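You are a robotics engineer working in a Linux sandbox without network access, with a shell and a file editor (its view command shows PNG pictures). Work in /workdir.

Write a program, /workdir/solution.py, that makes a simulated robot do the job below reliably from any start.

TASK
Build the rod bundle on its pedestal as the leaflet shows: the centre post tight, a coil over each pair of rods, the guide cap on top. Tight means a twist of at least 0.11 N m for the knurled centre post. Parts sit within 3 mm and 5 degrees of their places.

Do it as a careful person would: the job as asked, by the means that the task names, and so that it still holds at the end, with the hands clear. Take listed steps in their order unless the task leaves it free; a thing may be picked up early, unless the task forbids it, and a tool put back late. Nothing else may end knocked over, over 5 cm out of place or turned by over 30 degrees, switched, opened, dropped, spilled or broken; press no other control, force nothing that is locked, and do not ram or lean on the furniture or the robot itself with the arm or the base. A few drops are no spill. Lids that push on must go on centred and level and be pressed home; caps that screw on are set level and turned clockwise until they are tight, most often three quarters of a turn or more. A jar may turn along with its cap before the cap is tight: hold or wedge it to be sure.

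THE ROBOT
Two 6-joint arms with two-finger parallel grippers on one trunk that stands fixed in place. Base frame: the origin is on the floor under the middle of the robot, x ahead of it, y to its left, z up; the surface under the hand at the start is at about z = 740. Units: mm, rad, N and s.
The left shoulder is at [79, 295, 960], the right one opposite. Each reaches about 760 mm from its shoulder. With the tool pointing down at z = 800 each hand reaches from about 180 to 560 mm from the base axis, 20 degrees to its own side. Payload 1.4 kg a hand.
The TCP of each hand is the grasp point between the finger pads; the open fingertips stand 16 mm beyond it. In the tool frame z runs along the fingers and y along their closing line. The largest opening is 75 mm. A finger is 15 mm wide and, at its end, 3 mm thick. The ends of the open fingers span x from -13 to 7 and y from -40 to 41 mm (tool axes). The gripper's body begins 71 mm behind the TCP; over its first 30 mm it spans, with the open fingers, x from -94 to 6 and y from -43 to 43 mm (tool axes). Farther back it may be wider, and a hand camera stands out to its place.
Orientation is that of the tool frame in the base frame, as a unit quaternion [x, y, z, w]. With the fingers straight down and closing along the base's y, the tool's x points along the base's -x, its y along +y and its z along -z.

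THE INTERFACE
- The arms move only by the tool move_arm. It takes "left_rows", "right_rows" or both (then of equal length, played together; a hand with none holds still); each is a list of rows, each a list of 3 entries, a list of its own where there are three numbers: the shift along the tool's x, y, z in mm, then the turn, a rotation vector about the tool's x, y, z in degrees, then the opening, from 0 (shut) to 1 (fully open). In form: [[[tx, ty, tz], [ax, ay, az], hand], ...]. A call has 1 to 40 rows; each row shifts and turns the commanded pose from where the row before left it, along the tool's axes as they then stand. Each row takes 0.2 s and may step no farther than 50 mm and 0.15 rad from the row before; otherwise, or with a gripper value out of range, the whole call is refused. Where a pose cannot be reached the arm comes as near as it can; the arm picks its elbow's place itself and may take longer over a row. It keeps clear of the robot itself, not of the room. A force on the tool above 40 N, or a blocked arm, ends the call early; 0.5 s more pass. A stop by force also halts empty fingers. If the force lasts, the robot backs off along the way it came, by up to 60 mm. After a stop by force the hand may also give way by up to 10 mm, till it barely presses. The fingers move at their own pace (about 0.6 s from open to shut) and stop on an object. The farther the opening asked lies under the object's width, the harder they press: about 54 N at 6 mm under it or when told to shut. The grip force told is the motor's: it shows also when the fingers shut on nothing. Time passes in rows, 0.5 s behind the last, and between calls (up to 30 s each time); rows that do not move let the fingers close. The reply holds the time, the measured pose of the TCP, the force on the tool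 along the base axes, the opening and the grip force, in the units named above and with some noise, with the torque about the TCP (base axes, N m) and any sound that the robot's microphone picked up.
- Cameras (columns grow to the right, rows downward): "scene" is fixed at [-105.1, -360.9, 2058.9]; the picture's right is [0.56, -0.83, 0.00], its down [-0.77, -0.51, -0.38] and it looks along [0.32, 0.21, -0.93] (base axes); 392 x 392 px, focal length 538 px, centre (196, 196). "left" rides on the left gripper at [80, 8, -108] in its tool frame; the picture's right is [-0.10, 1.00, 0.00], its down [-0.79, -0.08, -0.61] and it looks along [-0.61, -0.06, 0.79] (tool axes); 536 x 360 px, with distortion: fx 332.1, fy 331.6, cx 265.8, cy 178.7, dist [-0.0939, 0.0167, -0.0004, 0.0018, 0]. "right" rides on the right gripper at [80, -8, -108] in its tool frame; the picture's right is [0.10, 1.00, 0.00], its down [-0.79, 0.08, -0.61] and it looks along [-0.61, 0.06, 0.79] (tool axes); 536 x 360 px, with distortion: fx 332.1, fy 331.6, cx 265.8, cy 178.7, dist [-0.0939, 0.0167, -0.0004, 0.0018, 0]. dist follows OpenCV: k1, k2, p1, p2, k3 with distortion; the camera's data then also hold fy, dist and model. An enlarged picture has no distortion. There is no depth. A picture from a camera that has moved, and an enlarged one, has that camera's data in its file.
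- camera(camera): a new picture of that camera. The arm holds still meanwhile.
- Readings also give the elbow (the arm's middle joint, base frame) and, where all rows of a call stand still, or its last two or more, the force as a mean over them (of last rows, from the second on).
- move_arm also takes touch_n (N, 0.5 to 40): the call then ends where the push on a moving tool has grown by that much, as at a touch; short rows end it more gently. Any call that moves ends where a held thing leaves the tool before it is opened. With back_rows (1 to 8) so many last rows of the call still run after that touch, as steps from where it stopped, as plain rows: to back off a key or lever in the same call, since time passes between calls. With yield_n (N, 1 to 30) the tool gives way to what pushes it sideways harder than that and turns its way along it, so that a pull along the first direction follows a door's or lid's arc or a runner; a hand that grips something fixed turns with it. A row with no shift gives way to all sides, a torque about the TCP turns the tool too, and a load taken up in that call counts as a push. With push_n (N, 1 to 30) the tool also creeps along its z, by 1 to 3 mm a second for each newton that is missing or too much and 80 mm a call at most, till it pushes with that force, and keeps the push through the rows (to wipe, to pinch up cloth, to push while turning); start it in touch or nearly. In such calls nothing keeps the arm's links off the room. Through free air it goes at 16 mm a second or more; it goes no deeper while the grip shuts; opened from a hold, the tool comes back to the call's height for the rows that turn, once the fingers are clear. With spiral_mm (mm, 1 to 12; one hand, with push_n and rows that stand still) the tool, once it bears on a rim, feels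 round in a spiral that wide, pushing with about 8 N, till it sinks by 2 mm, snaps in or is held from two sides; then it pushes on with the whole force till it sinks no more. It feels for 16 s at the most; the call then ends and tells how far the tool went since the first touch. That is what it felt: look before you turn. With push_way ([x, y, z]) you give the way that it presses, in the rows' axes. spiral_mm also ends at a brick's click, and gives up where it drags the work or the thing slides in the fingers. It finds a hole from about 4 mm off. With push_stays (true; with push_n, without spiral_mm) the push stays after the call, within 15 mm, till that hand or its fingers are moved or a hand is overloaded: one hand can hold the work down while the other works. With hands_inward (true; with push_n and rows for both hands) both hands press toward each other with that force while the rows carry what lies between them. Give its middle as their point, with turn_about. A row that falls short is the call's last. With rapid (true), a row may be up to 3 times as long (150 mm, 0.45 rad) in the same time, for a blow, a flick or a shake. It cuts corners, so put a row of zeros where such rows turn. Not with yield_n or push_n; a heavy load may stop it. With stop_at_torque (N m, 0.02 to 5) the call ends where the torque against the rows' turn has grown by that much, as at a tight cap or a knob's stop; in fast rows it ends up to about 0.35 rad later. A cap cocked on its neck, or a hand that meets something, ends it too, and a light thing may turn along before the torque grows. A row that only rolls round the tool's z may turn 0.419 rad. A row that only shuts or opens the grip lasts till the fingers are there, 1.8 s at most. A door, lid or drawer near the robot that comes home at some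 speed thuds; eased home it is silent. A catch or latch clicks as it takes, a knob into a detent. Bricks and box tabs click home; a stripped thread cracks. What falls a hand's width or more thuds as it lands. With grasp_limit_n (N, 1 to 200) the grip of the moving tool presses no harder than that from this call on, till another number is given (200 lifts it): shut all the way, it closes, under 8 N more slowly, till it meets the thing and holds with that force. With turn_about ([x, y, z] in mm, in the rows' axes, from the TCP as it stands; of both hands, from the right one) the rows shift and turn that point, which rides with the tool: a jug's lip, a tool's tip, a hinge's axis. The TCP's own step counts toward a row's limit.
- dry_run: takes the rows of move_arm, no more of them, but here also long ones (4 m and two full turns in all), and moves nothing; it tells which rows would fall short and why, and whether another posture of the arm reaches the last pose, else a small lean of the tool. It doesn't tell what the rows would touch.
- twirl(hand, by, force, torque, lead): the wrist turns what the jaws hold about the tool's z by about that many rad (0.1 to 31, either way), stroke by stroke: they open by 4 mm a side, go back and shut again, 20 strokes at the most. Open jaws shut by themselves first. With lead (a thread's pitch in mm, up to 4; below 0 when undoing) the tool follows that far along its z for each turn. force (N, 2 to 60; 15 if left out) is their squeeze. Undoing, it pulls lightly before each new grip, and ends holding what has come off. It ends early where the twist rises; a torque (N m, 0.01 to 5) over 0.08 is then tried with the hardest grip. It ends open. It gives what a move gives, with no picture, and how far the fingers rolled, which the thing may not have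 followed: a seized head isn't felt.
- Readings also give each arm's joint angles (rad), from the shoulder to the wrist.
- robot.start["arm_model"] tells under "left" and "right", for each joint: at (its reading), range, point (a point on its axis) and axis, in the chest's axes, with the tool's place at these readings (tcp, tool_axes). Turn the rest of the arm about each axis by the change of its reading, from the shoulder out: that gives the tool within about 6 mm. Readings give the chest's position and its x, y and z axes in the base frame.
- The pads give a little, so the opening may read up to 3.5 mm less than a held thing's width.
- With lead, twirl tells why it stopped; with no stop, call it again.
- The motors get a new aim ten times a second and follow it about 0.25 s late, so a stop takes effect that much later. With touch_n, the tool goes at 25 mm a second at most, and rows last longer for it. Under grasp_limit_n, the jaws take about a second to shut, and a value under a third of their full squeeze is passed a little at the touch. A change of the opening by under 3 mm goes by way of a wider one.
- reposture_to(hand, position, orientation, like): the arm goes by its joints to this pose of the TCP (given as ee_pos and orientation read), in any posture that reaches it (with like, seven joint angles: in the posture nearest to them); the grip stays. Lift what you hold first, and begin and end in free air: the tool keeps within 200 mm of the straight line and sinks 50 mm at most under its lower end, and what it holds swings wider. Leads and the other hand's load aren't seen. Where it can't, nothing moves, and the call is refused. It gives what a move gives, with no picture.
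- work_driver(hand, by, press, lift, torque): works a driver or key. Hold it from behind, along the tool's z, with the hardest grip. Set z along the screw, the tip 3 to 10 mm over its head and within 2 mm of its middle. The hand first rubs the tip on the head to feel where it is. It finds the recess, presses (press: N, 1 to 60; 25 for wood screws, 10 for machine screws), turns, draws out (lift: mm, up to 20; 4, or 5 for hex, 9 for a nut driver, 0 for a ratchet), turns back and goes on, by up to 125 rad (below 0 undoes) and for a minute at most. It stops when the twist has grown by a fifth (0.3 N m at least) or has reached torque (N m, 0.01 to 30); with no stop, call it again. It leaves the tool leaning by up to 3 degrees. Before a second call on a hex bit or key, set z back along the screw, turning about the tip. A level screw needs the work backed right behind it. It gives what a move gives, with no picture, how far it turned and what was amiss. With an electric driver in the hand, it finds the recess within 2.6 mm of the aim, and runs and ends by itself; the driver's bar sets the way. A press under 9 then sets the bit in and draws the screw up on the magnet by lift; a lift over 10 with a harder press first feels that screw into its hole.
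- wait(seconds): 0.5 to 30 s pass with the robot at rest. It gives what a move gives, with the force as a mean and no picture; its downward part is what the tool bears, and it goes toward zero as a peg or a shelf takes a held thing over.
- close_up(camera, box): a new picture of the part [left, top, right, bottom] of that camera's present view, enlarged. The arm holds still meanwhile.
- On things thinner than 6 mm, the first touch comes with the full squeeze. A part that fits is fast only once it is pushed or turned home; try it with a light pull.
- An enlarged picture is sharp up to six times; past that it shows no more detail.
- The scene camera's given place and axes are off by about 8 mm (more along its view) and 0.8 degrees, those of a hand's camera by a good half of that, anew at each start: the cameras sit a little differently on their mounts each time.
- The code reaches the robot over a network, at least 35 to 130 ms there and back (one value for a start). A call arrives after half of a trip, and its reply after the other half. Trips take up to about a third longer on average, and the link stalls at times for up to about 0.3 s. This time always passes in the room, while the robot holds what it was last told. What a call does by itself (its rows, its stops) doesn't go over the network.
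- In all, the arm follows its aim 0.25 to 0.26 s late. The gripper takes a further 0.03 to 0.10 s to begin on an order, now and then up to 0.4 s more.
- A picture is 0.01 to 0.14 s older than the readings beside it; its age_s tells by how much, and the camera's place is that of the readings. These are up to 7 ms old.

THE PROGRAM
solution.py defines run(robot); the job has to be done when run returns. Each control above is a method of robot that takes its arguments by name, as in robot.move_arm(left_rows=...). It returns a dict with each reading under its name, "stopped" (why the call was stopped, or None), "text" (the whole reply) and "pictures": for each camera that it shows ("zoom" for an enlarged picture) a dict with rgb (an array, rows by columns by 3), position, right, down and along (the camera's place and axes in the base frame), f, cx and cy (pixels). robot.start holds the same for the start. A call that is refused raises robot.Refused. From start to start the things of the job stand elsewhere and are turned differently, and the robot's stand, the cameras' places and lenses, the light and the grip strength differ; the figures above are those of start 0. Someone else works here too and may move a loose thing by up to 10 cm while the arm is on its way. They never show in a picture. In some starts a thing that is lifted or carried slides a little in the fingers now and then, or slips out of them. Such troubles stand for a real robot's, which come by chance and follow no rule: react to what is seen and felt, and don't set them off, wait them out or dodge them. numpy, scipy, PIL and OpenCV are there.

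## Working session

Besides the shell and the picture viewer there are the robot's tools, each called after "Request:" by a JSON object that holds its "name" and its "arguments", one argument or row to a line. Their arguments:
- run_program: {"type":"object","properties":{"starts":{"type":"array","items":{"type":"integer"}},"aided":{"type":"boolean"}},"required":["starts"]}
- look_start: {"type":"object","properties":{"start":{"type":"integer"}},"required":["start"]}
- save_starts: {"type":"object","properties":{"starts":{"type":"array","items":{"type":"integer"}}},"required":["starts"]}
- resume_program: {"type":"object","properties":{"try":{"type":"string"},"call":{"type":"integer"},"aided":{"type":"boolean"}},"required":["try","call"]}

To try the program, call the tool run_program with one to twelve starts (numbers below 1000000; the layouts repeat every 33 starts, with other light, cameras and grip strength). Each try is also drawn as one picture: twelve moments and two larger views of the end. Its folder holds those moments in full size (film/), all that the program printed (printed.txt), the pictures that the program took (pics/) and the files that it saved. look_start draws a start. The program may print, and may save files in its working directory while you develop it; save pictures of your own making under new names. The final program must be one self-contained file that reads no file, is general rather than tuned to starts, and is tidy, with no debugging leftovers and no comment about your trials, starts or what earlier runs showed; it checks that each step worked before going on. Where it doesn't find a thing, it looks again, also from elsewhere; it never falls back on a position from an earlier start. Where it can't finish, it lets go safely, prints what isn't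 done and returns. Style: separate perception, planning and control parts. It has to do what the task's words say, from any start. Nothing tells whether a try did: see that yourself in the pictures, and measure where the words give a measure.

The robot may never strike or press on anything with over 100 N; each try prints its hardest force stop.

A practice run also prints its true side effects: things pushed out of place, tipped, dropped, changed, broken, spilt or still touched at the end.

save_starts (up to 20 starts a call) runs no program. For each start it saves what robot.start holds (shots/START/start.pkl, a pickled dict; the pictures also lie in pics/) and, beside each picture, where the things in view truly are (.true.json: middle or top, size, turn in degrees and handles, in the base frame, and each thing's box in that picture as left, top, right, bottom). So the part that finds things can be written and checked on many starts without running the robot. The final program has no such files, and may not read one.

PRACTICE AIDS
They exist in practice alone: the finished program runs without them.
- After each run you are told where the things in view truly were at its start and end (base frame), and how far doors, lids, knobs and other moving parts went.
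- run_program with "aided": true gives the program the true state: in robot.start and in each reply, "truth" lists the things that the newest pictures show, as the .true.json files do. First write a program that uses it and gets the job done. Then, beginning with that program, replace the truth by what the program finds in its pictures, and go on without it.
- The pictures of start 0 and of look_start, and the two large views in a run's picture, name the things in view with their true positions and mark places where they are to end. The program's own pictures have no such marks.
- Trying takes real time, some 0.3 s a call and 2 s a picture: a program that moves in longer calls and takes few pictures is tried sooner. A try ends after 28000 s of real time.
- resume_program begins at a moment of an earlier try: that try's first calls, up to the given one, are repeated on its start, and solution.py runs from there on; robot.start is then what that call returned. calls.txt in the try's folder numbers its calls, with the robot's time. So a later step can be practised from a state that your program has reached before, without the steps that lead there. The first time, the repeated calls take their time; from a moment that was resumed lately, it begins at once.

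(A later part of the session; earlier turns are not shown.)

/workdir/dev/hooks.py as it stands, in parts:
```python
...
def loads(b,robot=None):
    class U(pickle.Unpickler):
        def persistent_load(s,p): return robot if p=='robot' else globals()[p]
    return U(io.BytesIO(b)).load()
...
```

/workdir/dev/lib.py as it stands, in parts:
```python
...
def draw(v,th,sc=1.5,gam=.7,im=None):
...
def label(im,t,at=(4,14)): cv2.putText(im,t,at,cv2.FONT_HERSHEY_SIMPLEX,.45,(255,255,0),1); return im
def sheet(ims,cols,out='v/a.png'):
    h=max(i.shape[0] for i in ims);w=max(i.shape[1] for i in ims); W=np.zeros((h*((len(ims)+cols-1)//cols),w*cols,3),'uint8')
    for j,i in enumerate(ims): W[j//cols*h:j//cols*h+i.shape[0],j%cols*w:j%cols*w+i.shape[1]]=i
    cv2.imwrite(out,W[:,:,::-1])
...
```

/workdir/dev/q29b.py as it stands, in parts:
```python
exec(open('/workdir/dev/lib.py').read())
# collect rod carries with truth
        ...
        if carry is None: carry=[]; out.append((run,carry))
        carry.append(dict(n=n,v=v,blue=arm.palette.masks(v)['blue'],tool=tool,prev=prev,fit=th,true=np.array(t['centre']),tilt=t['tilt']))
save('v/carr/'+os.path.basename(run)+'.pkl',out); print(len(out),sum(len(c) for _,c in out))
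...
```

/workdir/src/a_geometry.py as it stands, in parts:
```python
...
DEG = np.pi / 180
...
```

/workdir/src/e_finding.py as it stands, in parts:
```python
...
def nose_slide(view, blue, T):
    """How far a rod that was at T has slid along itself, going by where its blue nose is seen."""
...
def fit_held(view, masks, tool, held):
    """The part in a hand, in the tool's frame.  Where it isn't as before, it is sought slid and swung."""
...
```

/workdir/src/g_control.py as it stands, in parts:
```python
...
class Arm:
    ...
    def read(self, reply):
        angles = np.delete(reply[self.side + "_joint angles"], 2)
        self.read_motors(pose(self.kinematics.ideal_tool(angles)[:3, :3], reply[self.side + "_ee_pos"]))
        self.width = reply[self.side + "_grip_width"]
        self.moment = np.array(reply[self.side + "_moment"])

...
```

```bash
cd /workdir && cat src/f_planning.py | sed -n 330,720p
```

```text
    def inside(self):
        """The depth at which a part has found the seat.  On the table, it only has to come down."""
        return 5.0 if self.entry else -3.0

    @property
    def offset(self):
        """How far the part lies aside, along the seat's axes."""
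        return apply(inverse(self.pose), self.part.pose[:3, 3]) * (1, 1, 0)

    @property
    def skew(self):
        """How far the part is turned about the upright."""
        return untwist(inverse(self.pose) @ self.part.pose)[5]

    @property
    def measured(self):
        """Whether the part has been seen in the seat, and sharply enough to tell how it sits."""
        return self.part.score > 0 and (self.shape is not COIL or self.part.cov[5, 5] < (0.75 * DEG) ** 2)

    def doubt(self):
        """Forgets how the part was seen to sit."""
        self.part.pose = self.pose if self.shape.limits else self.part.pose
        self.part.cov, self.part.score = spread(self.pose, *self.shape.play, self.pose), 0.0

    def clear_height(self, drop):
        """How far above its place at the seat the hand goes when it has let go."""
        return max(self.entry + HOVER + 3, drop + LIFT)


def plan_seats(scene, arms, shape):
    """The seats for the parts of one kind, in the order in which they are best filled."""
    pedestal, socket = scene.fitted(PEDESTAL)[0], rise(PEDESTAL.SOCKET_HEIGHT + COLLAR.DISC)
    if shape is COLLAR:
        return [Seat(COLLAR, pedestal, socket, COLLAR.FOOT)]
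    collar, rods = scene.fitted(COLLAR)[0], scene.fitted(ROD)
    if shape is POST:
        return [Seat(POST, collar, rise(COLLAR.HUB + POST.THREAD), COLLAR.STUD - COLLAR.HUB - POST.THREAD)]
    if shape is ROD:
        stock = np.mean([rod.middle for rod in scene.loose(ROD) or [collar]], axis=0)
        shoulder = min((arm.kinematics.base for arm in arms), key=lambda base: distance(base, stock))
        seats = [Seat(ROD, collar, shift(hole - UP * COLLAR.DEPTH), COLLAR.DEPTH, (0, 8)) for hole in HOLES]
        return sorted(seats, key=lambda seat: -distance(seat.pose[:3, 3], shoulder))
    # The collar has some play in its socket, so the loose parts go by the middle of that play.
    square = inverse(collar.pose) @ pedestal.pose @ socket
    tips, top = ROD.LENGTH - COLLAR.DEPTH, COLLAR.HUB + POST.LENGTH
    if shape is CAP:
        return [Seat(CAP, collar, square @ rise(top + CAP.DISC), tips - top, rods=rods)]
    seats = [Seat(COIL, collar, square @ Q @ shift((PAIR_RADIUS, 0, COIL.HALF)), tips, range(0, 73, 8))
             for Q in QUARTERS]
    for seat in seats:
        seat.rods = sorted(rods, key=lambda rod: distance(rod.middle, seat.pose[:3, 3]))[:2]
    return sorted(seats, key=lambda seat: seat.pose[:3, 3] @ (-1, 0.3, 0))


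@dataclass
class Grasp:
    cost: float
    arm: "Arm"
    frame: np.ndarray  # of the tool, in the part's frame
    width: float
    opening: float


def working_costs(scene, arm, tools, heights, opening, part=None):
    """What it costs to work at each tool pose and straight above it; infinite without reach or room."""
    _, first, same = np.unique(np.rint(tools[:, :3] * (300, 300, 300, 3)).reshape(-1, 12) + 0.0, axis=0,
                               return_index=True, return_inverse=True)
    tools, costs = tools[first], np.full(len(first), np.inf)
    q = arm.kinematics.joints(rise(heights)[:, None] @ tools)
    margin = arm.kinematics.margin(q).min(0)
    good = np.flatnonzero((margin > 0.07) & (tools[:, 2, 2] < 0.1))
    spheres = hand_spheres(arm, q[:, good], opening)
    room, tight = scene.gap_to_things(spheres, [part]).min(0), gap_to_table(spheres).min(0)
    if part is not None:
        tight = np.minimum(tight, (part.distance(spheres[..., :3]) - spheres[..., 3]).min((0, 2)))
    lean = angle_between(tools[good, :3, 2], -UP)
    cost = (0.22 / margin[good]) ** 2 + 10 / np.maximum(room, 0.1) + 2 / np.maximum(tight, 0.1) + (lean / 0.8) ** 2
    costs[good] = np.where((room > 1.2) & (tight > 0.8), cost + arm.reluctance(q[-1, good]), np.inf)
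    return costs[same.ravel()]


def sight_costs(scene, arm, tools, point, part=None):
    """What it costs that the camera, at each tool pose, sees a point badly or not at all."""
    cameras = tools @ arm.mount
    seen = apply(inverse(cameras), [point])[:, 0]
    gaps = scene.sight_gaps(cameras[:, :3, 3], [point], [part])[:, 0]
    upward = -seen[:, 1] / seen[:, 2]
    return np.interp(upward, (0.25, 0.43, 0.47, 0.51, 0.55), (0, 0.8, 2, 5, 20)) + 0.4 * np.clip(6 - gaps, 0, 8)


def seating_costs(scene, arm, seat, frames, width):
    """Costs for each way to hold a part, each like turn of its seat, and each drop."""
    tools = (seat.pose @ seat.shape.alike @ frames[:, None]).reshape(-1, 4, 4)
    costs = np.stack([working_costs(scene, arm, tools, np.array([drop, seat.clear_height(drop)]), width + RELEASE)
                      + (drop / 30) ** 2 for drop in seat.drops], -1)
    good = np.isfinite(costs).any(1)
    lever = distance(apply(tools[good], [-np.array(Kinematics.TCP)])[:, 0, :2], seat.mouth[:2])
    costs[good] += (sight_costs(scene, arm, rise(seat.entry) @ tools[good], seat.mouth) + (lever / 60) ** 2)[:, None]
    return costs.reshape(len(frames), len(seat.shape.alike), -1)


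def all_grasps(arms, shape):
    return [Grasp(grip.cost, arm, frame, grip.width, Gripper.FULL)
            for arm in arms for grip in shape.grips for frame in grip.frames()]


def batches(grasps):
    """Grasps in groups of the same arm and width, each with its frames."""
    for arm, width in {(grasp.arm, grasp.width): None for grasp in grasps}:
        batch = [grasp for grasp in grasps if grasp.arm is arm and grasp.width == width]
        yield arm, width, batch, np.array([grasp.frame for grasp in batch])


def that_take(scene, grasps, part):
    """Those of the grasps that can take a part as it lies, with the cost of that added."""
    found = []
    for arm, width, batch, frames in batches([] if scene.is_covered(part) else grasps):
        openings = np.minimum(width + np.array([24, 16, 10]), Gripper.FULL)
        costs = np.array([working_costs(scene, arm, part.pose @ frames, np.array([0, 20, LIFT]), opening, part)
                          + 12 / (opening - width) for opening in openings])
        found += [replace(grasp, cost=grasp.cost + cost.min(), opening=openings[np.argmin(cost)])
                  for grasp, cost in zip(batch, costs.T) if np.isfinite(cost.min())]
    return found


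def that_seat(scene, grasps, seat):
    """Those of the grasps that can bring a part to a seat, with the cost of that added."""
    found = []
    for arm, width, batch, frames in batches(grasps):
        costs = seating_costs(scene, arm, seat, frames, width).min((1, 2))
        found += [replace(grasp, cost=grasp.cost + cost) for grasp, cost in zip(batch, costs) if np.isfinite(cost)]
    return found


def cheapest(grasps):
    return min(grasps, key=lambda grasp: grasp.cost, default=Grasp(np.inf, None, None, 0, 0))


def plan_hover(grasp, part):
    """Joint angles from which the hand comes down on a part: over all of it, if that is within reach."""
    goal, kinematics = part.pose @ grasp.frame, grasp.arm.kinematics
    over = apply(part.pose, part.shape.corners)[:, 2].max() + 18 - apply(goal, PAD)[2]
    q = kinematics.joints(rise(np.linspace(max(over, LIFT), LIFT, 4)) @ goal)
    return q[np.argmax(kinematics.margin(q) > 0.05)]


def plan_seating(scene, arm, seat):
    """The held part, described in that like turn which suits the seat best; the drop; and their cost."""
    costs = seating_costs(scene, arm, seat, inverse(arm.held.pose)[None], arm.width)[0]
    best, drop = np.unravel_index(np.argmin(costs), costs.shape)
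    alike = seat.shape.alike[best]
    both = np.kron(np.eye(2), alike[:3, :3])
    held = replace(arm.held, pose=arm.held.pose @ inverse(alike), cov=both @ arm.held.cov @ both.T)
    return held, seat.drops[drop], costs.min()


def free_spots(scene, shape, near):
    """Bare places on the table with room for a part, the nearest to a point first."""
    spots = scene.spots[scene.spots[:, 3] > shape.size / 2 + 12, :3]
    spots = spots[scene.gap_to_things(np.c_[spots, 0 * spots[:, 0] + shape.size / 2][:, None]) > 20]
    chosen = []
    for spot in spots[np.argsort(distance(spots, near))]:
        if len(chosen) < 14 and all(distance(spot, other) > 55 for other in chosen):
            chosen.append(spot)
    return chosen


def resting_seats(scene, shape, near):
    """Where a part may be set down upright, to be taken anew."""
    if shape is ROD:
        return [Seat(ROD, rack, shift(place - UP * RACK.DEPTH), RACK.DEPTH) for rack in scene.loose(RACK)
                for place in RACK.PLACES
                if all(distance(rod.pose[:3, 3], apply(rack.pose, place)) > 25 for rod in scene.loose(ROD))]
    return [Seat(shape, None, shift(spot - shape.foot) @ turned) for spot in free_spots(scene, shape, near)
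            for turned in resting(range(0, 180, 30) if shape is COIL else (0,))]


def plan_laying_down(scene, arm, onward=()):
    """A pose of the tool at which the held part, however it sits in the fingers, just touches a bare spot.

    If it can be, the part then lies so that one of the onward grasps can take it."""
    shape = arm.held.shape
    yaw, pitch = grid(range(-150, 181, 30), range(-40, 81, 5))
    hands = hand_down(yaw * DEG, pitch * DEG)
    parts = apply(hands, np.vstack(arm.held.pieces()))
    heights = parts.mean(1)[:, 2] - parts[..., 2].min(1)
    spots = free_spots(scene, shape, (arm.tool[:3, 3] + (280, 0, TABLE_Z)) / 2)[:8]
    if not spots:
        raise Setback("there is no bare spot on the table")
    tools = np.vstack([shift(spot - np.c_[parts.mean(1)[:, :2], parts[..., 2].min(1)]) @ hands for spot in spots])
    costs = np.tile(heights - heights.min(), len(spots))
    low = costs < 25
    costs[low] += working_costs(scene, arm, tools[low], np.array([0, LIFT]), arm.width + RELEASE)
    costs[~low] = np.inf
    best = [i for i in np.argsort(costs)[:40] if costs[i] < costs.min() + 8]
    if not best:
        raise Setback(f"the {shape.name} can't be laid down")
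    after = [min(cheapest(that_take(scene, onward, Thing(shape, tools[i] @ arm.held.pose))).cost, 60) for i in best]
    return tools[best[np.argmin(costs[best] + after)]]


def plan_delivery(scene, grasps, onward, seat):
    """The best of the grasps for a seat, and the seat to go to with it: that one or a resting place.

    Onward are all the grasps that could bring a part to the seat."""
    best = cheapest(that_seat(scene, grasps, seat)), seat
    least = cheapest(onward).cost
    if best[0].cost > cheapest(grasps).cost + least + RELAY + 5:
        onward = [grasp for grasp in onward if grasp.cost < least + 4]
        rests = [(cheapest(that_take(scene, onward, Thing(seat.shape, rest.pose))).cost + RELAY, rest)
                 for rest in resting_seats(scene, seat.shape, seat.pose[:3, 3] * (0.8, 0.5, 1))]
        for cost, rest in sorted(rests, key=lambda entry: entry[0]):
            if cost + cheapest(grasps).cost + 2 < best[0].cost:
                first = cheapest(that_seat(scene, grasps, rest))
                if first.cost + cost < best[0].cost:
                    best = replace(first, cost=first.cost + cost), rest
    return best


def plan_fetch(scene, arms, parts, seat):
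    """Which of the parts to take for a seat, and how.  The last resort is a grasp to move a part to a better spot."""
    grasps = all_grasps(arms, seat.shape)
    onward = that_seat(scene, grasps, seat)
    least = cheapest(onward).cost
    options = [(cheapest(that_take(scene, onward, part)), part) for part in parts]
    for part in parts:
        if min(grasp.cost for grasp, _ in options) > least + RELAY + 8:
            possible = that_take(scene, grasps, part)
            options.append((plan_delivery(scene, possible, onward, seat)[0], part))
            options.append((replace(cheapest(possible), cost=cheapest(possible).cost + 100), part))
    return min(options, key=lambda option: option[0].cost)


@dataclass
class Push:
    cost: float = np.inf
    arm: "Arm" = None
    touch: np.ndarray = None  # the pose of the tool where the fingers meet the part
    way: np.ndarray = None
    length: float = 0.0
    opening: float = 0.0      # open fingers pass the part instead, then shut on it and draw it back

    def pose(self, along):
        return shift(along * self.way) @ self.touch


def plan_push(scene, arms, part, point, way, length):
    """The best way for shut fingers to push a part so far, along a level line through a point of it."""
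    yaw, pitch, lean = grid(np.arange(0, 360, 20), np.arange(-45, 76, 15), np.arange(-45, 46, 15))
    hands = shift(point) @ hand_down(yaw * DEG, pitch * DEG) @ turn("x", lean * DEG) @ shift(-TIP)
    pushes = [Push()]
    for arm in arms:
        tools = shift(-way * (part.shape.size + 20)) @ hands[arm.kinematics.margin(arm.kinematics.joints(hands)) > 0]
        fingers = arm.gripper.spheres(0.0)
        fingers = fingers[fingers[:, 2] > -15]
        for _ in range(12 if len(tools) else 0):
            centres = apply(tools, fingers[:, :3])
            gaps = part.distance(centres) - fingers[:, 3]
            tools = shift(np.outer(gaps.min(1), way)) @ tools
        if len(tools):
            contacts = centres[np.arange(len(tools)), gaps.argmin(1)]
            costs = (np.linalg.norm(np.cross(contacts - point, way), axis=1) / 2.5) ** 2 + 10 * abs(gaps.min(1))
            costs += working_costs(scene, arm, shift(-RUN_UP * way) @ tools, np.array([0, 20, LIFT]), 0.0, part)
            costs += sight_costs(scene, arm, rise(20.0) @ shift(-RUN_UP * way) @ tools, part.middle, part)
            for along in np.linspace(0, length, 2 + int(length / 20))[1:]:
                good = np.flatnonzero(costs < 60)
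                q = arm.kinematics.joints(shift(along * way) @ tools[good])
                free = scene.gap_to_things(hand_spheres(arm, q, 0.0), [part]) > 1
                costs[good] += np.where(free & (arm.kinematics.margin(q) > 0.05), 0, 60)
            if costs.min() < 60:
                pushes.append(Push(costs.min(), arm, tools[np.argmin(costs)], way, length))
    return min(pushes, key=lambda push: push.cost)


def plan_correction(scene, arms, seat, extra):
    """The push that a coil or the cap needs to sit well, if any.  A coil can't be pushed outward."""
    (farthest, most), part, offset = seat.shape.limits, seat.part, seat.offset
    if seat.shape is COIL:
        if abs(seat.skew) > most:
            end = apply(part.pose, (COIL.OUTER, -np.sign(seat.skew) * PAIR_HALF, 11 - COIL.HALF))
            return plan_push(scene, arms, part, end, -seat.pose[:3, 0], 22 * abs(seat.skew) + extra)
        point, back = apply(part.pose, (3, 0, 11 - COIL.HALF)), -np.maximum(offset, (0, -np.inf, 0))
    else:
        point, back = apply(part.pose, -UP * CAP.DISC / 2), -offset
    if np.linalg.norm(offset) > farthest and np.linalg.norm(back) > 1:
        return plan_push(scene, arms, part, point, seat.pose[:3, :3] @ unit(back), np.linalg.norm(back) + extra)
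    return None


def plan_pulls(scene, arm, rod):
    """Ways for the fingers to slide along the table over an end of a lying rod, and to draw it out."""
    opening, length = 2 * ROD.RADIUS + 10, 20.0
    yaw, pitch, overlap = grid((-15, 0, 15, 165, 180, 195), np.arange(-50, 51, 10), (3, 6, 12, 25))
    fingers = arm.gripper.spheres(opening)
    for end in (rod.pose[:3, 3], apply(rod.pose, UP * (ROD.TAPER + 2))):
        way = unit((rod.middle - end) * (1, 1, 0))
        hands = hand_down(np.arctan2(way[1], way[0]) + yaw * DEG, pitch * DEG)
        tools = shift(end + np.outer(overlap, way)) @ hands @ shift(-TIP)
        tools = rise(1.5 - gap_to_table(carried(tools, fingers[fingers[:, 2] > 0]))) @ tools
        costs = 20 / overlap + np.mean([working_costs(scene, arm, shift(-back * way) @ tools, heights, opening, rod)
                                        for back, heights in ((0, np.zeros(1)), (12, np.zeros(1)),
                                                              (length + RUN_UP, np.array([0, 20, LIFT])),
                                                              (DRAW, np.array([0, LIFT])))], axis=0)
        if np.isfinite(costs.min()):
            yield Push(costs.min(), arm, shift(-length * way) @ tools[np.argmin(costs)], way, length, opening)


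def plan_freeing(scene, arms, part):
    """A push or a pull that takes a part away from what hems it in.  A rod may first be pushed along itself."""
    spheres, options = part.shape.spheres(part.pose), []
    for way in circle(1, (0, 0, 0), 12):
        gaps = scene.gap_to_things(carried(shift(np.outer(np.arange(0, 61, 4), way)), spheres + (0, 0, 3, 0)), [part])
        reach = min(distance(part.middle + 60 * way, arm.kinematics.base) for arm in arms)
        if gaps.min() > min(gaps[0], 0) - 2.5:
            options.append((3 * (gaps[0] - gaps.min()) - gaps[-1] + max(reach - 480, 0) / 5, way, 60.0))
    options, pushes = sorted(options, key=lambda option: option[0])[:6], [Push()]
    if part.shape is ROD and part.middle[2] < TABLE_Z + 8:
        pushes += [replace(pull, cost=pull.cost - 40) for arm in arms for pull in plan_pulls(scene, arm, part)]
        options += [(60 - length, sign * unit(part.pose[:3, 2] * (1, 1, 0)), length)
                    for sign in (1, -1) for length in (14.0, 20.0, 30.0)]
    for cost, way, length in options:
        push = plan_push(scene, arms, part, np.r_[part.middle[:2], max(part.middle[2], TABLE_Z + 6)], way, length)
        pushes.append(replace(push, cost=push.cost + cost))
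    return min(pushes, key=lambda push: push.cost)


def side_view(scene, arm, thing, point, unlike, slant=0.7, ranges=(190, 240, 320)):
    """Joint angles for an open look at a point of a thing, from other sides than the given ways of looking."""
    q, ways = viewpoints(scene, arm, point, ranges)
    if not len(q):
        raise Setback("no place to look from")
    eyes = (arm.kinematics.tool(q) @ arm.mount)[:, :3, 3]
    axis = np.linspace(2 * thing.middle - thing.top, thing.top, 5)
    hidden = scene.sight_gaps(eyes, axis, [thing, *scene.rods_in(thing)]) < 2
    costs = (sum(8 * np.maximum(0.7 - angle_between(ways, way), 0) for way in unlike) + distance(eyes, point) / 80
             + 6 * hidden.mean(1) + 4 * abs(angle_between(ways, -UP) - slant) + 0.5 * distance(q, arm.joints)
             + arm.reluctance(q))
    return q[np.argmin(costs)]


def plan_search(scene, arms):
    """The arm and the joint angles that show most of where a missing part may lie, and how well they show each cell."""
    cells = scene.CELLS
    chances = scene.chances * scene.on_table(cells) * (scene.gaps_at(cells) > 0)
    likeliest = cells[np.argmax(np.exp(-(distance(cells[:, None], cells) / 100) ** 2) @ chances)]
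    options = []
    for arm in arms:
        for point in (likeliest, 0.7 * likeliest + 0.3 * cells.mean(0)):
            for joints in spread_out(viewpoints(scene, arm, point, (280, 360))[0], 25):
                view = scene.unhidden(arm.reseat(arm.first_view, joints))
                clear = (view.shows(cells) * np.interp(distance(cells, view.eye), (330, 600), (1, 0))
                         * np.interp(angle_between(view.eye - cells, UP), (0.6, 1.2), (1, 0)))
                gain = clear @ chances * np.exp(-0.08 * (distance(joints, arm.joints) + arm.reluctance(joints)))
                options.append((gain, arm, joints, np.maximum(clear, 0.4 * (distance(cells, likeliest) < 100))))
    if not options:
        raise Setback("no place to look from")
    return max(options, key=lambda option: option[0])[1:]


def plan_look(scene, arms, parts, point, unlike):
    """The arm and the joint angles that show most of some fitted parts and of what they stand on."""
    options = [(np.inf, None, None)]
    for rank, arm in enumerate(arms):
        view, (q, _) = arm.reseat(arm.first_view, arm.joints), viewpoints(scene, arm, point, (190, 240, 300))
        for joints in spread_out(q, 40):
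            view.camera = arm.kinematics.tool(joints) @ arm.mount
            counts = np.array([len(visible_edges(scene.singled_out(view, thing).among(scene.all_but(thing)),
                                                 thing.shape, thing.pose)) for thing in parts + scene.bases])
            gain = np.sqrt(counts[:len(parts)].clip(0, 80)).mean() + min(counts[len(parts):].sum(), 150) / 35
            cost = (rank + 0.4 * distance(joints, arm.joints) + distance(view.eye, point) / 100 + arm.reluctance(joints)
                    + sum(6 * max(0.5 - angle_between(point - view.eye, way), 0) for way in unlike))
            options.append((cost - gain, arm, joints))
    _, arm, joints = min(options, key=lambda option: option[0])
    if arm is None:
        raise Setback("no place to look from")
    return arm, joints


def plan_stroke(scene, arms, post):
    """The longest clockwise turn that a hand can give the post: the arm, and its tool's poses in order."""
    strokes = []
    for arm in arms:
        for pitch in range(0, 41, 10):
            tools = post.pose @ replace(POST.grips[0], spins=range(360, -360, -STROKE_STEP), pitches=(pitch,)).frames()
            good = working_costs(scene, arm, tools, np.array([0, LIFT]), POST.LOOSE, post) < 7
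            ends = np.flatnonzero(np.diff(np.r_[0, good, 0]))
            strokes += [(b - a - pitch / 5, arm, tools[a:b]) for a, b in zip(ends[::2], ends[1::2]) if b - a > 5]
    if not strokes:
        raise Setback("no hand can turn the post")
    return max(strokes, key=lambda stroke: stroke[0])[1:]
```

```bash
cd /workdir && ls -la v/carr | head -30; sed -n 1,110p src/b_shapes.py
```

```text
total 588304
drwxr-xr-x 2 agent agent      4096 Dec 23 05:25 .
drwxr-xr-x 4 agent agent      4096 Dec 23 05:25 ..
-rw-r--r-- 1 agent agent  45983358 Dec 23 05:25 030_start84.pkl
-rw-r--r-- 1 agent agent  33725207 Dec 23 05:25 030_start91.pkl
-rw-r--r-- 1 agent agent  38321749 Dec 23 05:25 032_start42.pkl
-rw-r--r-- 1 agent agent  27596208 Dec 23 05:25 033_start49.pkl
-rw-r--r-- 1 agent agent  29128212 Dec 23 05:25 033_start54.pkl
-rw-r--r-- 1 agent agent  42918503 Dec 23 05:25 040_start102.pkl
-rw-r--r-- 1 agent agent 131791646 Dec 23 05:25 040_start107.pkl
-rw-r--r-- 1 agent agent  41387168 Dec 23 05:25 040_start111.pkl
-rw-r--r-- 1 agent agent  78161764 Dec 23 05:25 041_start101.pkl
-rw-r--r-- 1 agent agent  30660440 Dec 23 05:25 041_start103.pkl
-rw-r--r-- 1 agent agent  36789429 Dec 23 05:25 041_start107.pkl
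-rw-r--r-- 1 agent agent  35257765 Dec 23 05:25 041_start119.pkl
-rw-r--r-- 1 agent agent  30661098 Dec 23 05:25 041_start123.pkl


# =====================================================================================
# Models of the things
# =====================================================================================
# An edge sample is a row of nine numbers: the point, the outward normal of the plane through the
# edge and the eye, and the way the colour changes outward (zero where any change will do).
ANY, BRIGHTER = np.zeros(3), np.ones(3) / 3
LESS_RED, LESS_BLUE, LESS_CREAM = np.array([(-0.7, 0.7, 0), (0.6, 0.6, -0.75), (-0.5, 0.2, 0.25)])


def edge_samples(P, tangent, outward, eye, change):
    normal = unit(np.cross(tangent, P - eye))
    normal *= np.where((normal * outward).sum(-1) < 0, -1, 1)[:, None]
    return np.c_[P, normal, np.tile(change, (len(P), 1))]


def circle(radius, centre, count):
    a = (np.arange(count) + 0.5) * 2 * np.pi / count
    return np.c_[np.cos(a), np.sin(a), 0 * a] * radius + centre


def ring_edge(radius, centre, count, eye, change=ANY, outward=None):
    radial = circle(1, (0, 0, 0), count)
    return edge_samples(radial * radius + centre, np.cross(UP, radial),
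                        radial if outward is None else outward, eye, change)


def line_edge(a, b, outward, count, eye, change=ANY):
    return edge_samples(np.linspace(a, b, count + 2)[1:-1], np.subtract(b, a), np.array(outward), eye, change)


def flank_edges(cone, eye, count, change=ANY, centre=(0, 0, 0)):
    """The two outlines of a cone (r0, z0, r1, z1) along z."""
    r0, z0, r1, z1 = cone
    x, y, z = eye - centre
    cosine = (r0 + (r1 - r0) / (z1 - z0) * (z - z0)) / (np.hypot(x, y) + 1e-9)
    edges = [np.zeros((0, 9))]
    for side in (1, -1) if abs(cosine) < 0.95 else ():
        a = np.arctan2(y, x) + side * np.arccos(cosine)
        out = np.array([np.cos(a), np.sin(a), 0])
        edges.append(line_edge(out * r0 + UP * z0 + centre, out * r1 + UP * z1 + centre, out, count, eye, change))
    return np.vstack(edges)


def box_edges(centre, half, eye, count, change):
    """The outline of a box."""
    edges = []
    for along, (u, v) in enumerate(((1, 2), (0, 2), (0, 1))):
        for a, b in ((1, 1), (1, -1), (-1, 1), (-1, -1)):
            out = a * np.eye(3)[u] + b * np.eye(3)[v]
            middle, reach = centre + out * half, np.eye(3)[along] * half
            if ((eye - middle)[u] * a > 0) != ((eye - middle)[v] * b > 0):
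                edges.append(line_edge(middle - reach, middle + reach, out, count, eye, change))
    return np.vstack(edges)


def joined_distance(*outside):
    """Signed distance to the common part of solids whose faces meet squarely."""
    return np.sqrt(sum(np.maximum(gap, 0) ** 2 for gap in outside)) + np.minimum(np.maximum.reduce(outside), 0)


def box_distance(P, centre, half):
    return joined_distance(*np.moveaxis(abs(P - centre) - half, -1, 0))


def box_corners(centre, half):
    return np.stack(grid(*[(-1, 1)] * 3), -1) * half + centre


def resting(yaws, tilts=(0,), headings=(0,)):
    yaw, tilt, heading = grid(yaws, tilts, headings)
    return turn("z", heading * DEG) @ turn("y", tilt * DEG) @ turn("z", yaw * DEG)


def all_ways(yaws=(0,), steepest=180, step=15):
    """Postures with the axis in every direction, about evenly apart."""
    counts = {tilt: 1 + int(360 / step * np.sin(tilt * DEG)) for tilt in range(0, steepest + 1, step)}
    return np.vstack([resting(yaws, (tilt,), np.arange(count) * 360 / count) for tilt, count in counts.items()])


# The holes for the rods, pair by pair, and the middles of the pairs.
PAIR_RADIUS, PAIR_HALF = 28.37, 9.77
QUARTERS = turn("z", np.arange(4) * np.pi / 2)
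HOLES = apply(QUARTERS, [(PAIR_RADIUS, -PAIR_HALF, 0), (PAIR_RADIUS, PAIR_HALF, 0)]).reshape(8, 3)


PAD = np.array([1.0, 0.0, 8.0])   # the middle of the finger pads in the tool's frame
TIP = np.array([1.6, 0.0, 14.0])  # the same for the ends of the fingers


@dataclass(frozen=True)
class Grip:
    """A way to hold a thing: the pads at a height on its axis, the hand at any of these angles to it."""

    height: float
    width: float
    cost: float = 0.0
    spins: range = range(0, 360, 15)
    pitches: range = range(-30, 91, 10)
    depth: float = 8.0  # how far the fingertips reach past the axis
    lying: float = 0.0  # degrees by which all this is turned about the thing's x

    def frames(self):
        """Poses of the tool in the thing's frame."""
        spin, pitch = grid(self.spins, self.pitches)
        return (turn("x", self.lying * DEG) @ rise(self.height) @ hand_down(spin * DEG, pitch * DEG)
                @ shift((-PAD[0], 0, self.depth - 16)))
```

```bash
cd /workdir && cp -r src src_old12 && cat > dev/q42.py <<'EOF'
exec(open('/workdir/dev/lib.py').read())
# replay all rod carries through fit_held; print those that stray from the truth
files=sorted(glob.glob('v/carr/*.pkl'))
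if len(sys.argv)>1 and sys.argv[1] in '01': files=files[int(sys.argv[1])::2]
elif len(sys.argv)>1: files=[f for f in files if any(a in f for a in sys.argv[1:])]
for f in files:
    C=loads(open(f,'rb').read())
    for run,c in C:
        h=c[0]['prev']; d=[];tl=[];sl=[]
        for x in c[:14]:
            v=x['v']
            sl.append(nose_slide(v,x['blue'],x['tool']@h.pose))
            h=fit_held(v,{'blue':x['blue']},x['tool'],h); L=replace(h,pose=x['tool']@h.pose)
            d.append((L.middle-x['true'])[2]); tl.append(L.tilt/DEG)
        if np.ptp(d)>2.5 or any(sl) or max(abs(np.array(tl)-[x['tilt'] for x in c[:14]]))>3:
            print(os.path.basename(run),c[0]['n'],'dz',np.round(d,1),'slid',np.array(sl,int),'tilt',[round(t) for t in tl],[x['tilt'] for x in c[:14]],flush=True)
EOF
cat dev/both.sh; time dev/both.sh dev/q42.py
```

```text
#!/bin/bash
export OMP_NUM_THREADS=1 OPENBLAS_NUM_THREADS=1
python $1 0 ${@:2} > /tmp/a.txt 2>&1 & python $1 1 ${@:2} > /tmp/b.txt 2>&1; wait; cat /tmp/a.txt /tmp/b.txt | sort
030_start84 215 dz [-0.6 -1.  -1.5 -0.8 -1.6 -2.5 -2.8 -2.4 -2.9 -3.2 -2.4 -1.2 -2.1 -0.4] slid [0 0 0 0 0 0 0 0 0 0 0 0 0 0] tilt [1, 1, 1, 2, 2, 4, 4, 4, 4, 4, 3, 2, 0, 0] [1, 0, 0, 0, 0, 0, 0, 0, 0, 0, 0, 3, 2, 2]
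030_start91 196 dz [3.2 1.1 3.  1.7 1.  2.1] slid [0 0 0 0 0 0] tilt [1, 1, 5, 6, 6, 7] [4, 5, 2, 2, 2, 3]
040_start107 217 dz [-0.5 -1.5 -1.4 -1.6 -0.1 -2.4 -1.6 -2.4 -2.  -1.6 -1.5 -1.6 -2.  -2.8] slid [0 2 3 3 0 0 0 0 3 3 2 2 2 2] tilt [0, 1, 0, 0, 5, 5, 5, 5, 5, 5, 5, 5, 5, 5] [1, 2, 1, 1, 6, 6, 6, 6, 6, 6, 6, 6, 6, 7]
040_start111 231 dz [-0.5 -3.  -1.8 -1.2 -1.5] slid [0 0 0 0 0] tilt [1, 32, 35, 0, 0] [1, 1, 34, 0, 1]
041_start101 360 dz [ 0.  -0.7 -0.9  0.   1.   1.9 -0.1  0.4] slid [0 0 0 0 0 0 0 0] tilt [2, 0, 0, 1, 5, 2, 4, 4] [1, 2, 2, 3, 3, 7, 6, 6]
041_start101 390 dz [-0.3  1.8  2.8  2.7  6.3  0.6  0.7 -0.1  0.5  0.5] slid [ 0  0 -3 -2 -3 -5  0  0  0  0] tilt [1, 3, 1, 3, 0, 0, 1, 1, 0, 3] [1, 2, 2, 2, 2, 2, 3, 4, 2, 1]
041_start101 441 dz [ -0.1 -11.6] slid [0 0] tilt [1, 1] [1, 0]
041_start101 465 dz [-37.7 -40.7 -39.6] slid [0 0 0] tilt [0, 3, 3] [0, 4, 4]
041_start101 505 dz [1.  1.7] slid [5 2] tilt [1, 1] [1, 2]
041_start103 322 dz [1.4 6.6] slid [7 9] tilt [0, 5] [0, 1]
041_start119 235 dz [ 0.4 -0.6  0.6  0.3 -0.5 -0.3 -2. ] slid [0 0 0 0 0 0 0] tilt [1, 5, 6, 1, 2, 2, 4] [1, 1, 6, 0, 0, 1, 1]
041_start123 246 dz [-1.2  5.8  4.8  4.4  1.9  6.8] slid [ 6 11  4  4  5  8] tilt [1, 1, 1, 1, 2, 5] [1, 1, 1, 1, 1, 1]
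real	0m14.839s
user	0m22.480s
sys	0m0.664s
```

```bash
cd /workdir && cat > dev/q43.py <<'EOF'
exec(open('/workdir/dev/lib.py').read())
ims=[]
for a in sys.argv[1:]:
    f,n0,*k=a.split(':'); C=loads(open(glob.glob(f'v/carr/*{f}.pkl')[0],'rb').read())
    for run,c in C:
        if c[0]['n']!=int(n0): continue
        h=c[0]['prev']
        for i,x in enumerate(c[:14]):
            v=x['v']; s=nose_slide(v,x['blue'],x['tool']@h.pose); P=replace(h,pose=x['tool']@h.pose)
            h=fit_held(v,{'blue':x['blue']},x['tool'],h); L=replace(h,pose=x['tool']@h.pose)
            if not k or str(i) in k:
                im=draw(v,L,1.3); cs,_=cv2.findContours(cv2.resize(np.uint8(x['blue']),None,fx=1.3,fy=1.3,interpolation=cv2.INTER_NEAREST),cv2.RETR_LIST,cv2.CHAIN_APPROX_NONE); cv2.drawContours(im,cs,-1,(255,255,0),1)
                ims.append(label(im,f"{f} {x['n']} slid {s} dz {(L.middle-x['true'])[2]:.1f} sc {L.score:.2f}/{L.found}"))
sheet(ims,2)
EOF
python dev/q43.py 123:246:0:1:2:5 103:322
```

```text
(no output)
```

View /workdir/v/a.png

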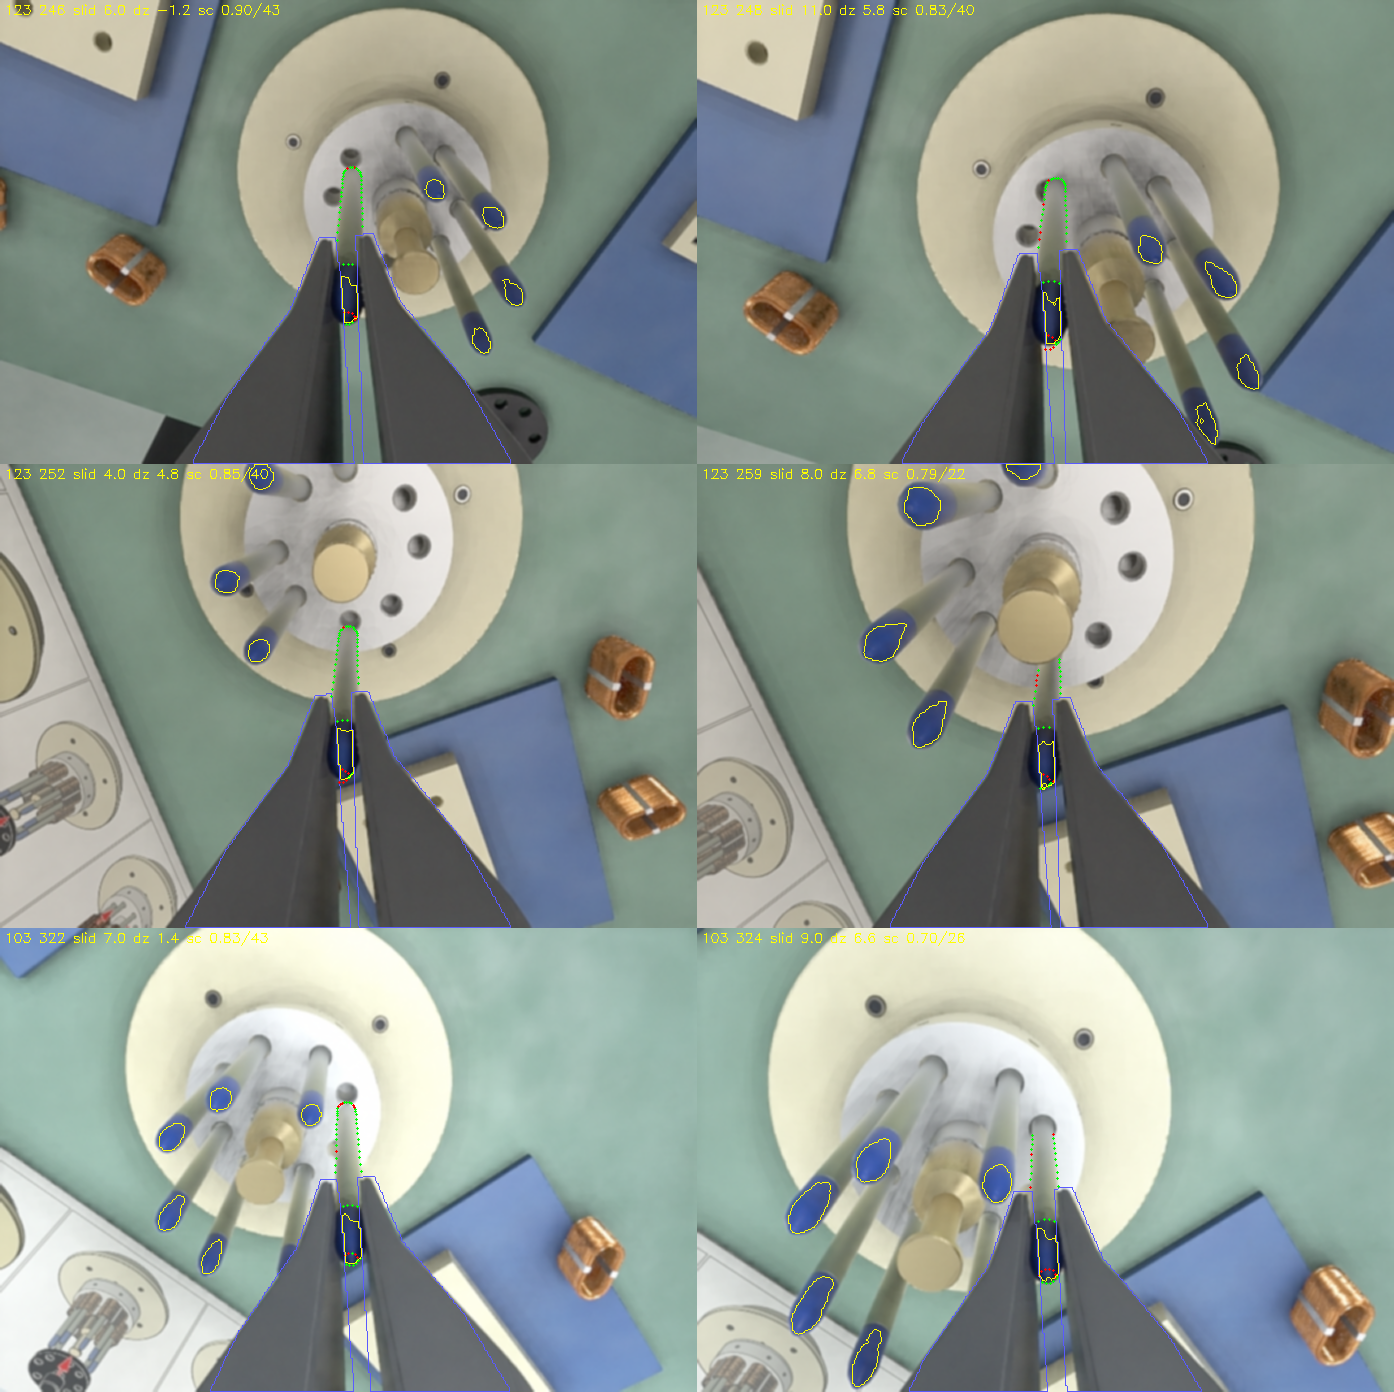

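```bash
cd /workdir && sed -i "s/blue=arm.palette.masks(v)\['blue'\]/blue=arm.palette.masks(v)['blue'],bluish=arm.palette.masks(v)['bluish']/" dev/q29b.py && for f in v/carr/*.pkl; do r=$(basename $f .pkl); python dev/q29b.py runs/$r >/dev/null || echo fail $r; done; ls -la v/carr | wc -l; grep -n "" runs/041_start101/printed.txt | sed -n '/\[390 /,/\[412 /p' | grep -v " see: \|confirm\|arrived" | cut -c1-170 | head -60
```

```text
16
347:[390 645s] held: rod [354.  -55.2 891.7] tilt 1.1 sc 0.89/68 [ 0.4  0.   0.  -0.  -0.9  0.1]
349:[391 647s] peck: [ 1.8 -2.7 -0.5] [ 2.7 -1.6  5.6]
350:[392 647s] held: rod [355.1 -54.6 867.2] tilt 2.3 sc 0.78/62 [-0.3 -0.1 -2.   0.2  2.2 -0.8]
352:[392 647s] foot: [1.3 1.8 0. ] [1.3 2.  2.1]
353:[392 647s] miss: [ 0.9 -3.1  0. ] -0.74 False False
354:[393 650s] peck: [-1.9  5.9  2. ] [-3.7  3.3  0.2]
355:[394 650s] held: rod [353.1 -52.6 868.3] tilt 1.3 sc 0.81/61 [-1.1  0.1 -0.5 -0.3 -1.1  1.1]
357:[394 650s] foot: [-0.4  2.5  0. ] [-0.3  3.5  2.7]
358:[394 650s] miss: [-0.4  2.5  0. ] 1.35 True False
359:[395 652s] peck: [ 1.9 -0.3  2.7] [0.  0.4 5.7]
360:[396 652s] held: rod [355.3 -54.5 868.5] tilt 2.8 sc 0.77/60 [ 0.6 -0.  -0.5  0.4  1.6 -1.2]
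362:[396 652s] foot: [1. 2. 0.] [1.1 2.9 3.2]
363:[396 652s] miss: [ 0.7 -3.1  0. ] -1.30 False False
364:[397 654s] peck: [-1.4  4.5 -3.5] [-5.2  4.5 -0.9]
365:[398 654s] held: rod [355.4 -46.3 863.5] tilt 12.2 sc 0.81/63 [-0.   0.2 -1.1 -0.5  9.3  2.2]
367:[398 654s] foot: None [ 2.3 20.5 -1. ]
368:[399 656s] more: [ 2.  20.8 -5.4] [ 0.2 -1.1  1.6]
369:[400 656s] held: rod [355.4 -46.4 860.1] tilt 12.2 sc 0.75/55 [-0.4 -0.  -0.6 -0.  -0.   0.2]
371:[400 656s] miss: [ 2.4 20.3 -0. ] 2.30 False False
372:[401 659s] peck: [0.3 7.3 7.4] [ 3.5 -2.8  8. ]
373:[402 659s] held: rod [354.  -59.5 868.6] tilt 13.3 sc 0.79/59 [ 1.2 -0.1  2.6  0.1  0.2 -0.4]
375:[402 659s] foot: None [1.2 9.6 4.8]
376:[402 659s] miss: [1.2 9.6 0. ] -0.91 False False
377:[403 661s] peck: [-3.2  6.4 10.3] [ 2.4 -2.1  9.5]
378:[404 661s] held: rod [349.3 -63.1 872.8] tilt 14.0 sc 0.83/62 [ 0.1 -0.   0.3 -0.  -0.1  0. ]
380:[404 661s] foot: None [-2.6  6.9  9. ]
381:[404 661s] miss: [-2.6  6.9  0. ] -0.21 False False
382:[405 664s] peck: [  3.6 -12.6   4.4] [ 4.3 -3.4  5.6]
383:[406 664s] held: rod [354.9 -80.6 865.7] tilt 12.8 sc 0.75/38 [ 0.8 -0.   2.5  0.   0.2 -0.1]
385:[406 664s] foot: [  2.1 -17.6   0. ] [  2.3 -13.2   1.7]
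386:[406 664s] miss: [  2.1 -17.6   0. ] 0.04 True False
387:[407 666s] peck: [ 1.5 -5.9  0.9] [ 0.7 -1.9  0.5]
388:[408 666s] held: rod [355.1 -63.7 841.4] tilt 13.4 sc 0.85/55 [13.  -0.6 20.7 -0.1  2.7  0.7]
390:[408 666s] foot: None [  2.6   3.4 -22.1]
391:[409 668s] sink: [ 2.6  2.7 -1.8] 8.00 [ 5.2 -6.7  3.8]
416:Setback: the rod isn't in its place
418:[426 695s] search: 
420:[428 700s] search: 
423:[431 710s] search: 
424:[431 710s] grasp: left cost 5.7 w 7/31 pitch 20 h 100 rod [408.9 195.4 810.2] tilt 0.0 sc 0.00/0
426:[433 718s] above: rod [408.  195.6 810.1] tilt 0.6 sc 0.82/62 [-0.3  0.1 -0.1 -0.1 -0.5  0. ]
427:[437 722s] closed: 6.30 [-0.4  1.3 -0.3  0.1 -0.4 -0.4]
428:[439 724s] place: rod [353.9 -54.6 785.7] 8 5.10
430:[441 731s] held: rod [354.3 -54.1 889.9] tilt 1.2 sc 0.81/60 [ 0.7 -0.   0.4 -0.1 -1.2  0.2]
432:[442 733s] peck: [ -0.2  -0.8 -11.2] [-4.5  6.7 -0.4]
433:[443 733s] held: rod [353.8 -56.5 854.4] tilt 0.6 sc 0.88/51 [ 0.   0.1 -0.  -0.  -0.   0.1]
435:[443 733s] foot: [0.4 1.9 0. ] [  0.2  -0.8 -11. ]
436:[444 734s] sink: [-0.1 -1.1  7.3] 8.00 [ 3.7 -2.4  2.3]
440:checkpoint 448
444:[453 751s] stray1: rod [361.7 -57.9 804.7] tilt 0.3 sc 0.73/24
445:[453 751s] stray2: rod [361.7 -57.9 804.7] tilt 0.3 sc 0.73/24
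447:[454 760s] grasp: left cost 44.8 w 7/17 pitch 80 h 100 rod [361.7 -57.9 804.7] tilt 0.3 sc 0.73/54
449:[456 766s] above: rod [360.  -59.4 806.6] tilt 0.4 sc 0.78/14 [-1.2 -1.2  1.9  0.4 -0.5 -0. ]
450:[460 770s] closed: 6.60 [ 1.2  0.8 -0.8 -0.1  0.  -0.2]
451:[462 772s] place: rod [373.  -36.5 785.9] 8 32.77
453:[465 780s] held: rod [373.2 -38.3 891. ] tilt 0.3 sc 0.79/38 [ 0.8 -0.7 -0.   0.1  0.  -0. ]
455:[466 782s] peck: [ -8.2  11.4 -22.6] [-0.3  0.7  2.9]
456:[467 782s] held: rod [366.3 -29.1 842. ] tilt 4.0 sc 0.83/40 [ 0.4  0.1 -0.   0.   0.5 -0.3]
458:[467 782s] foot: None [ -9.   10.9 -23.7]
459:[467 782s] miss: [-9.  10.9 -0. ] -0.20 False False
```

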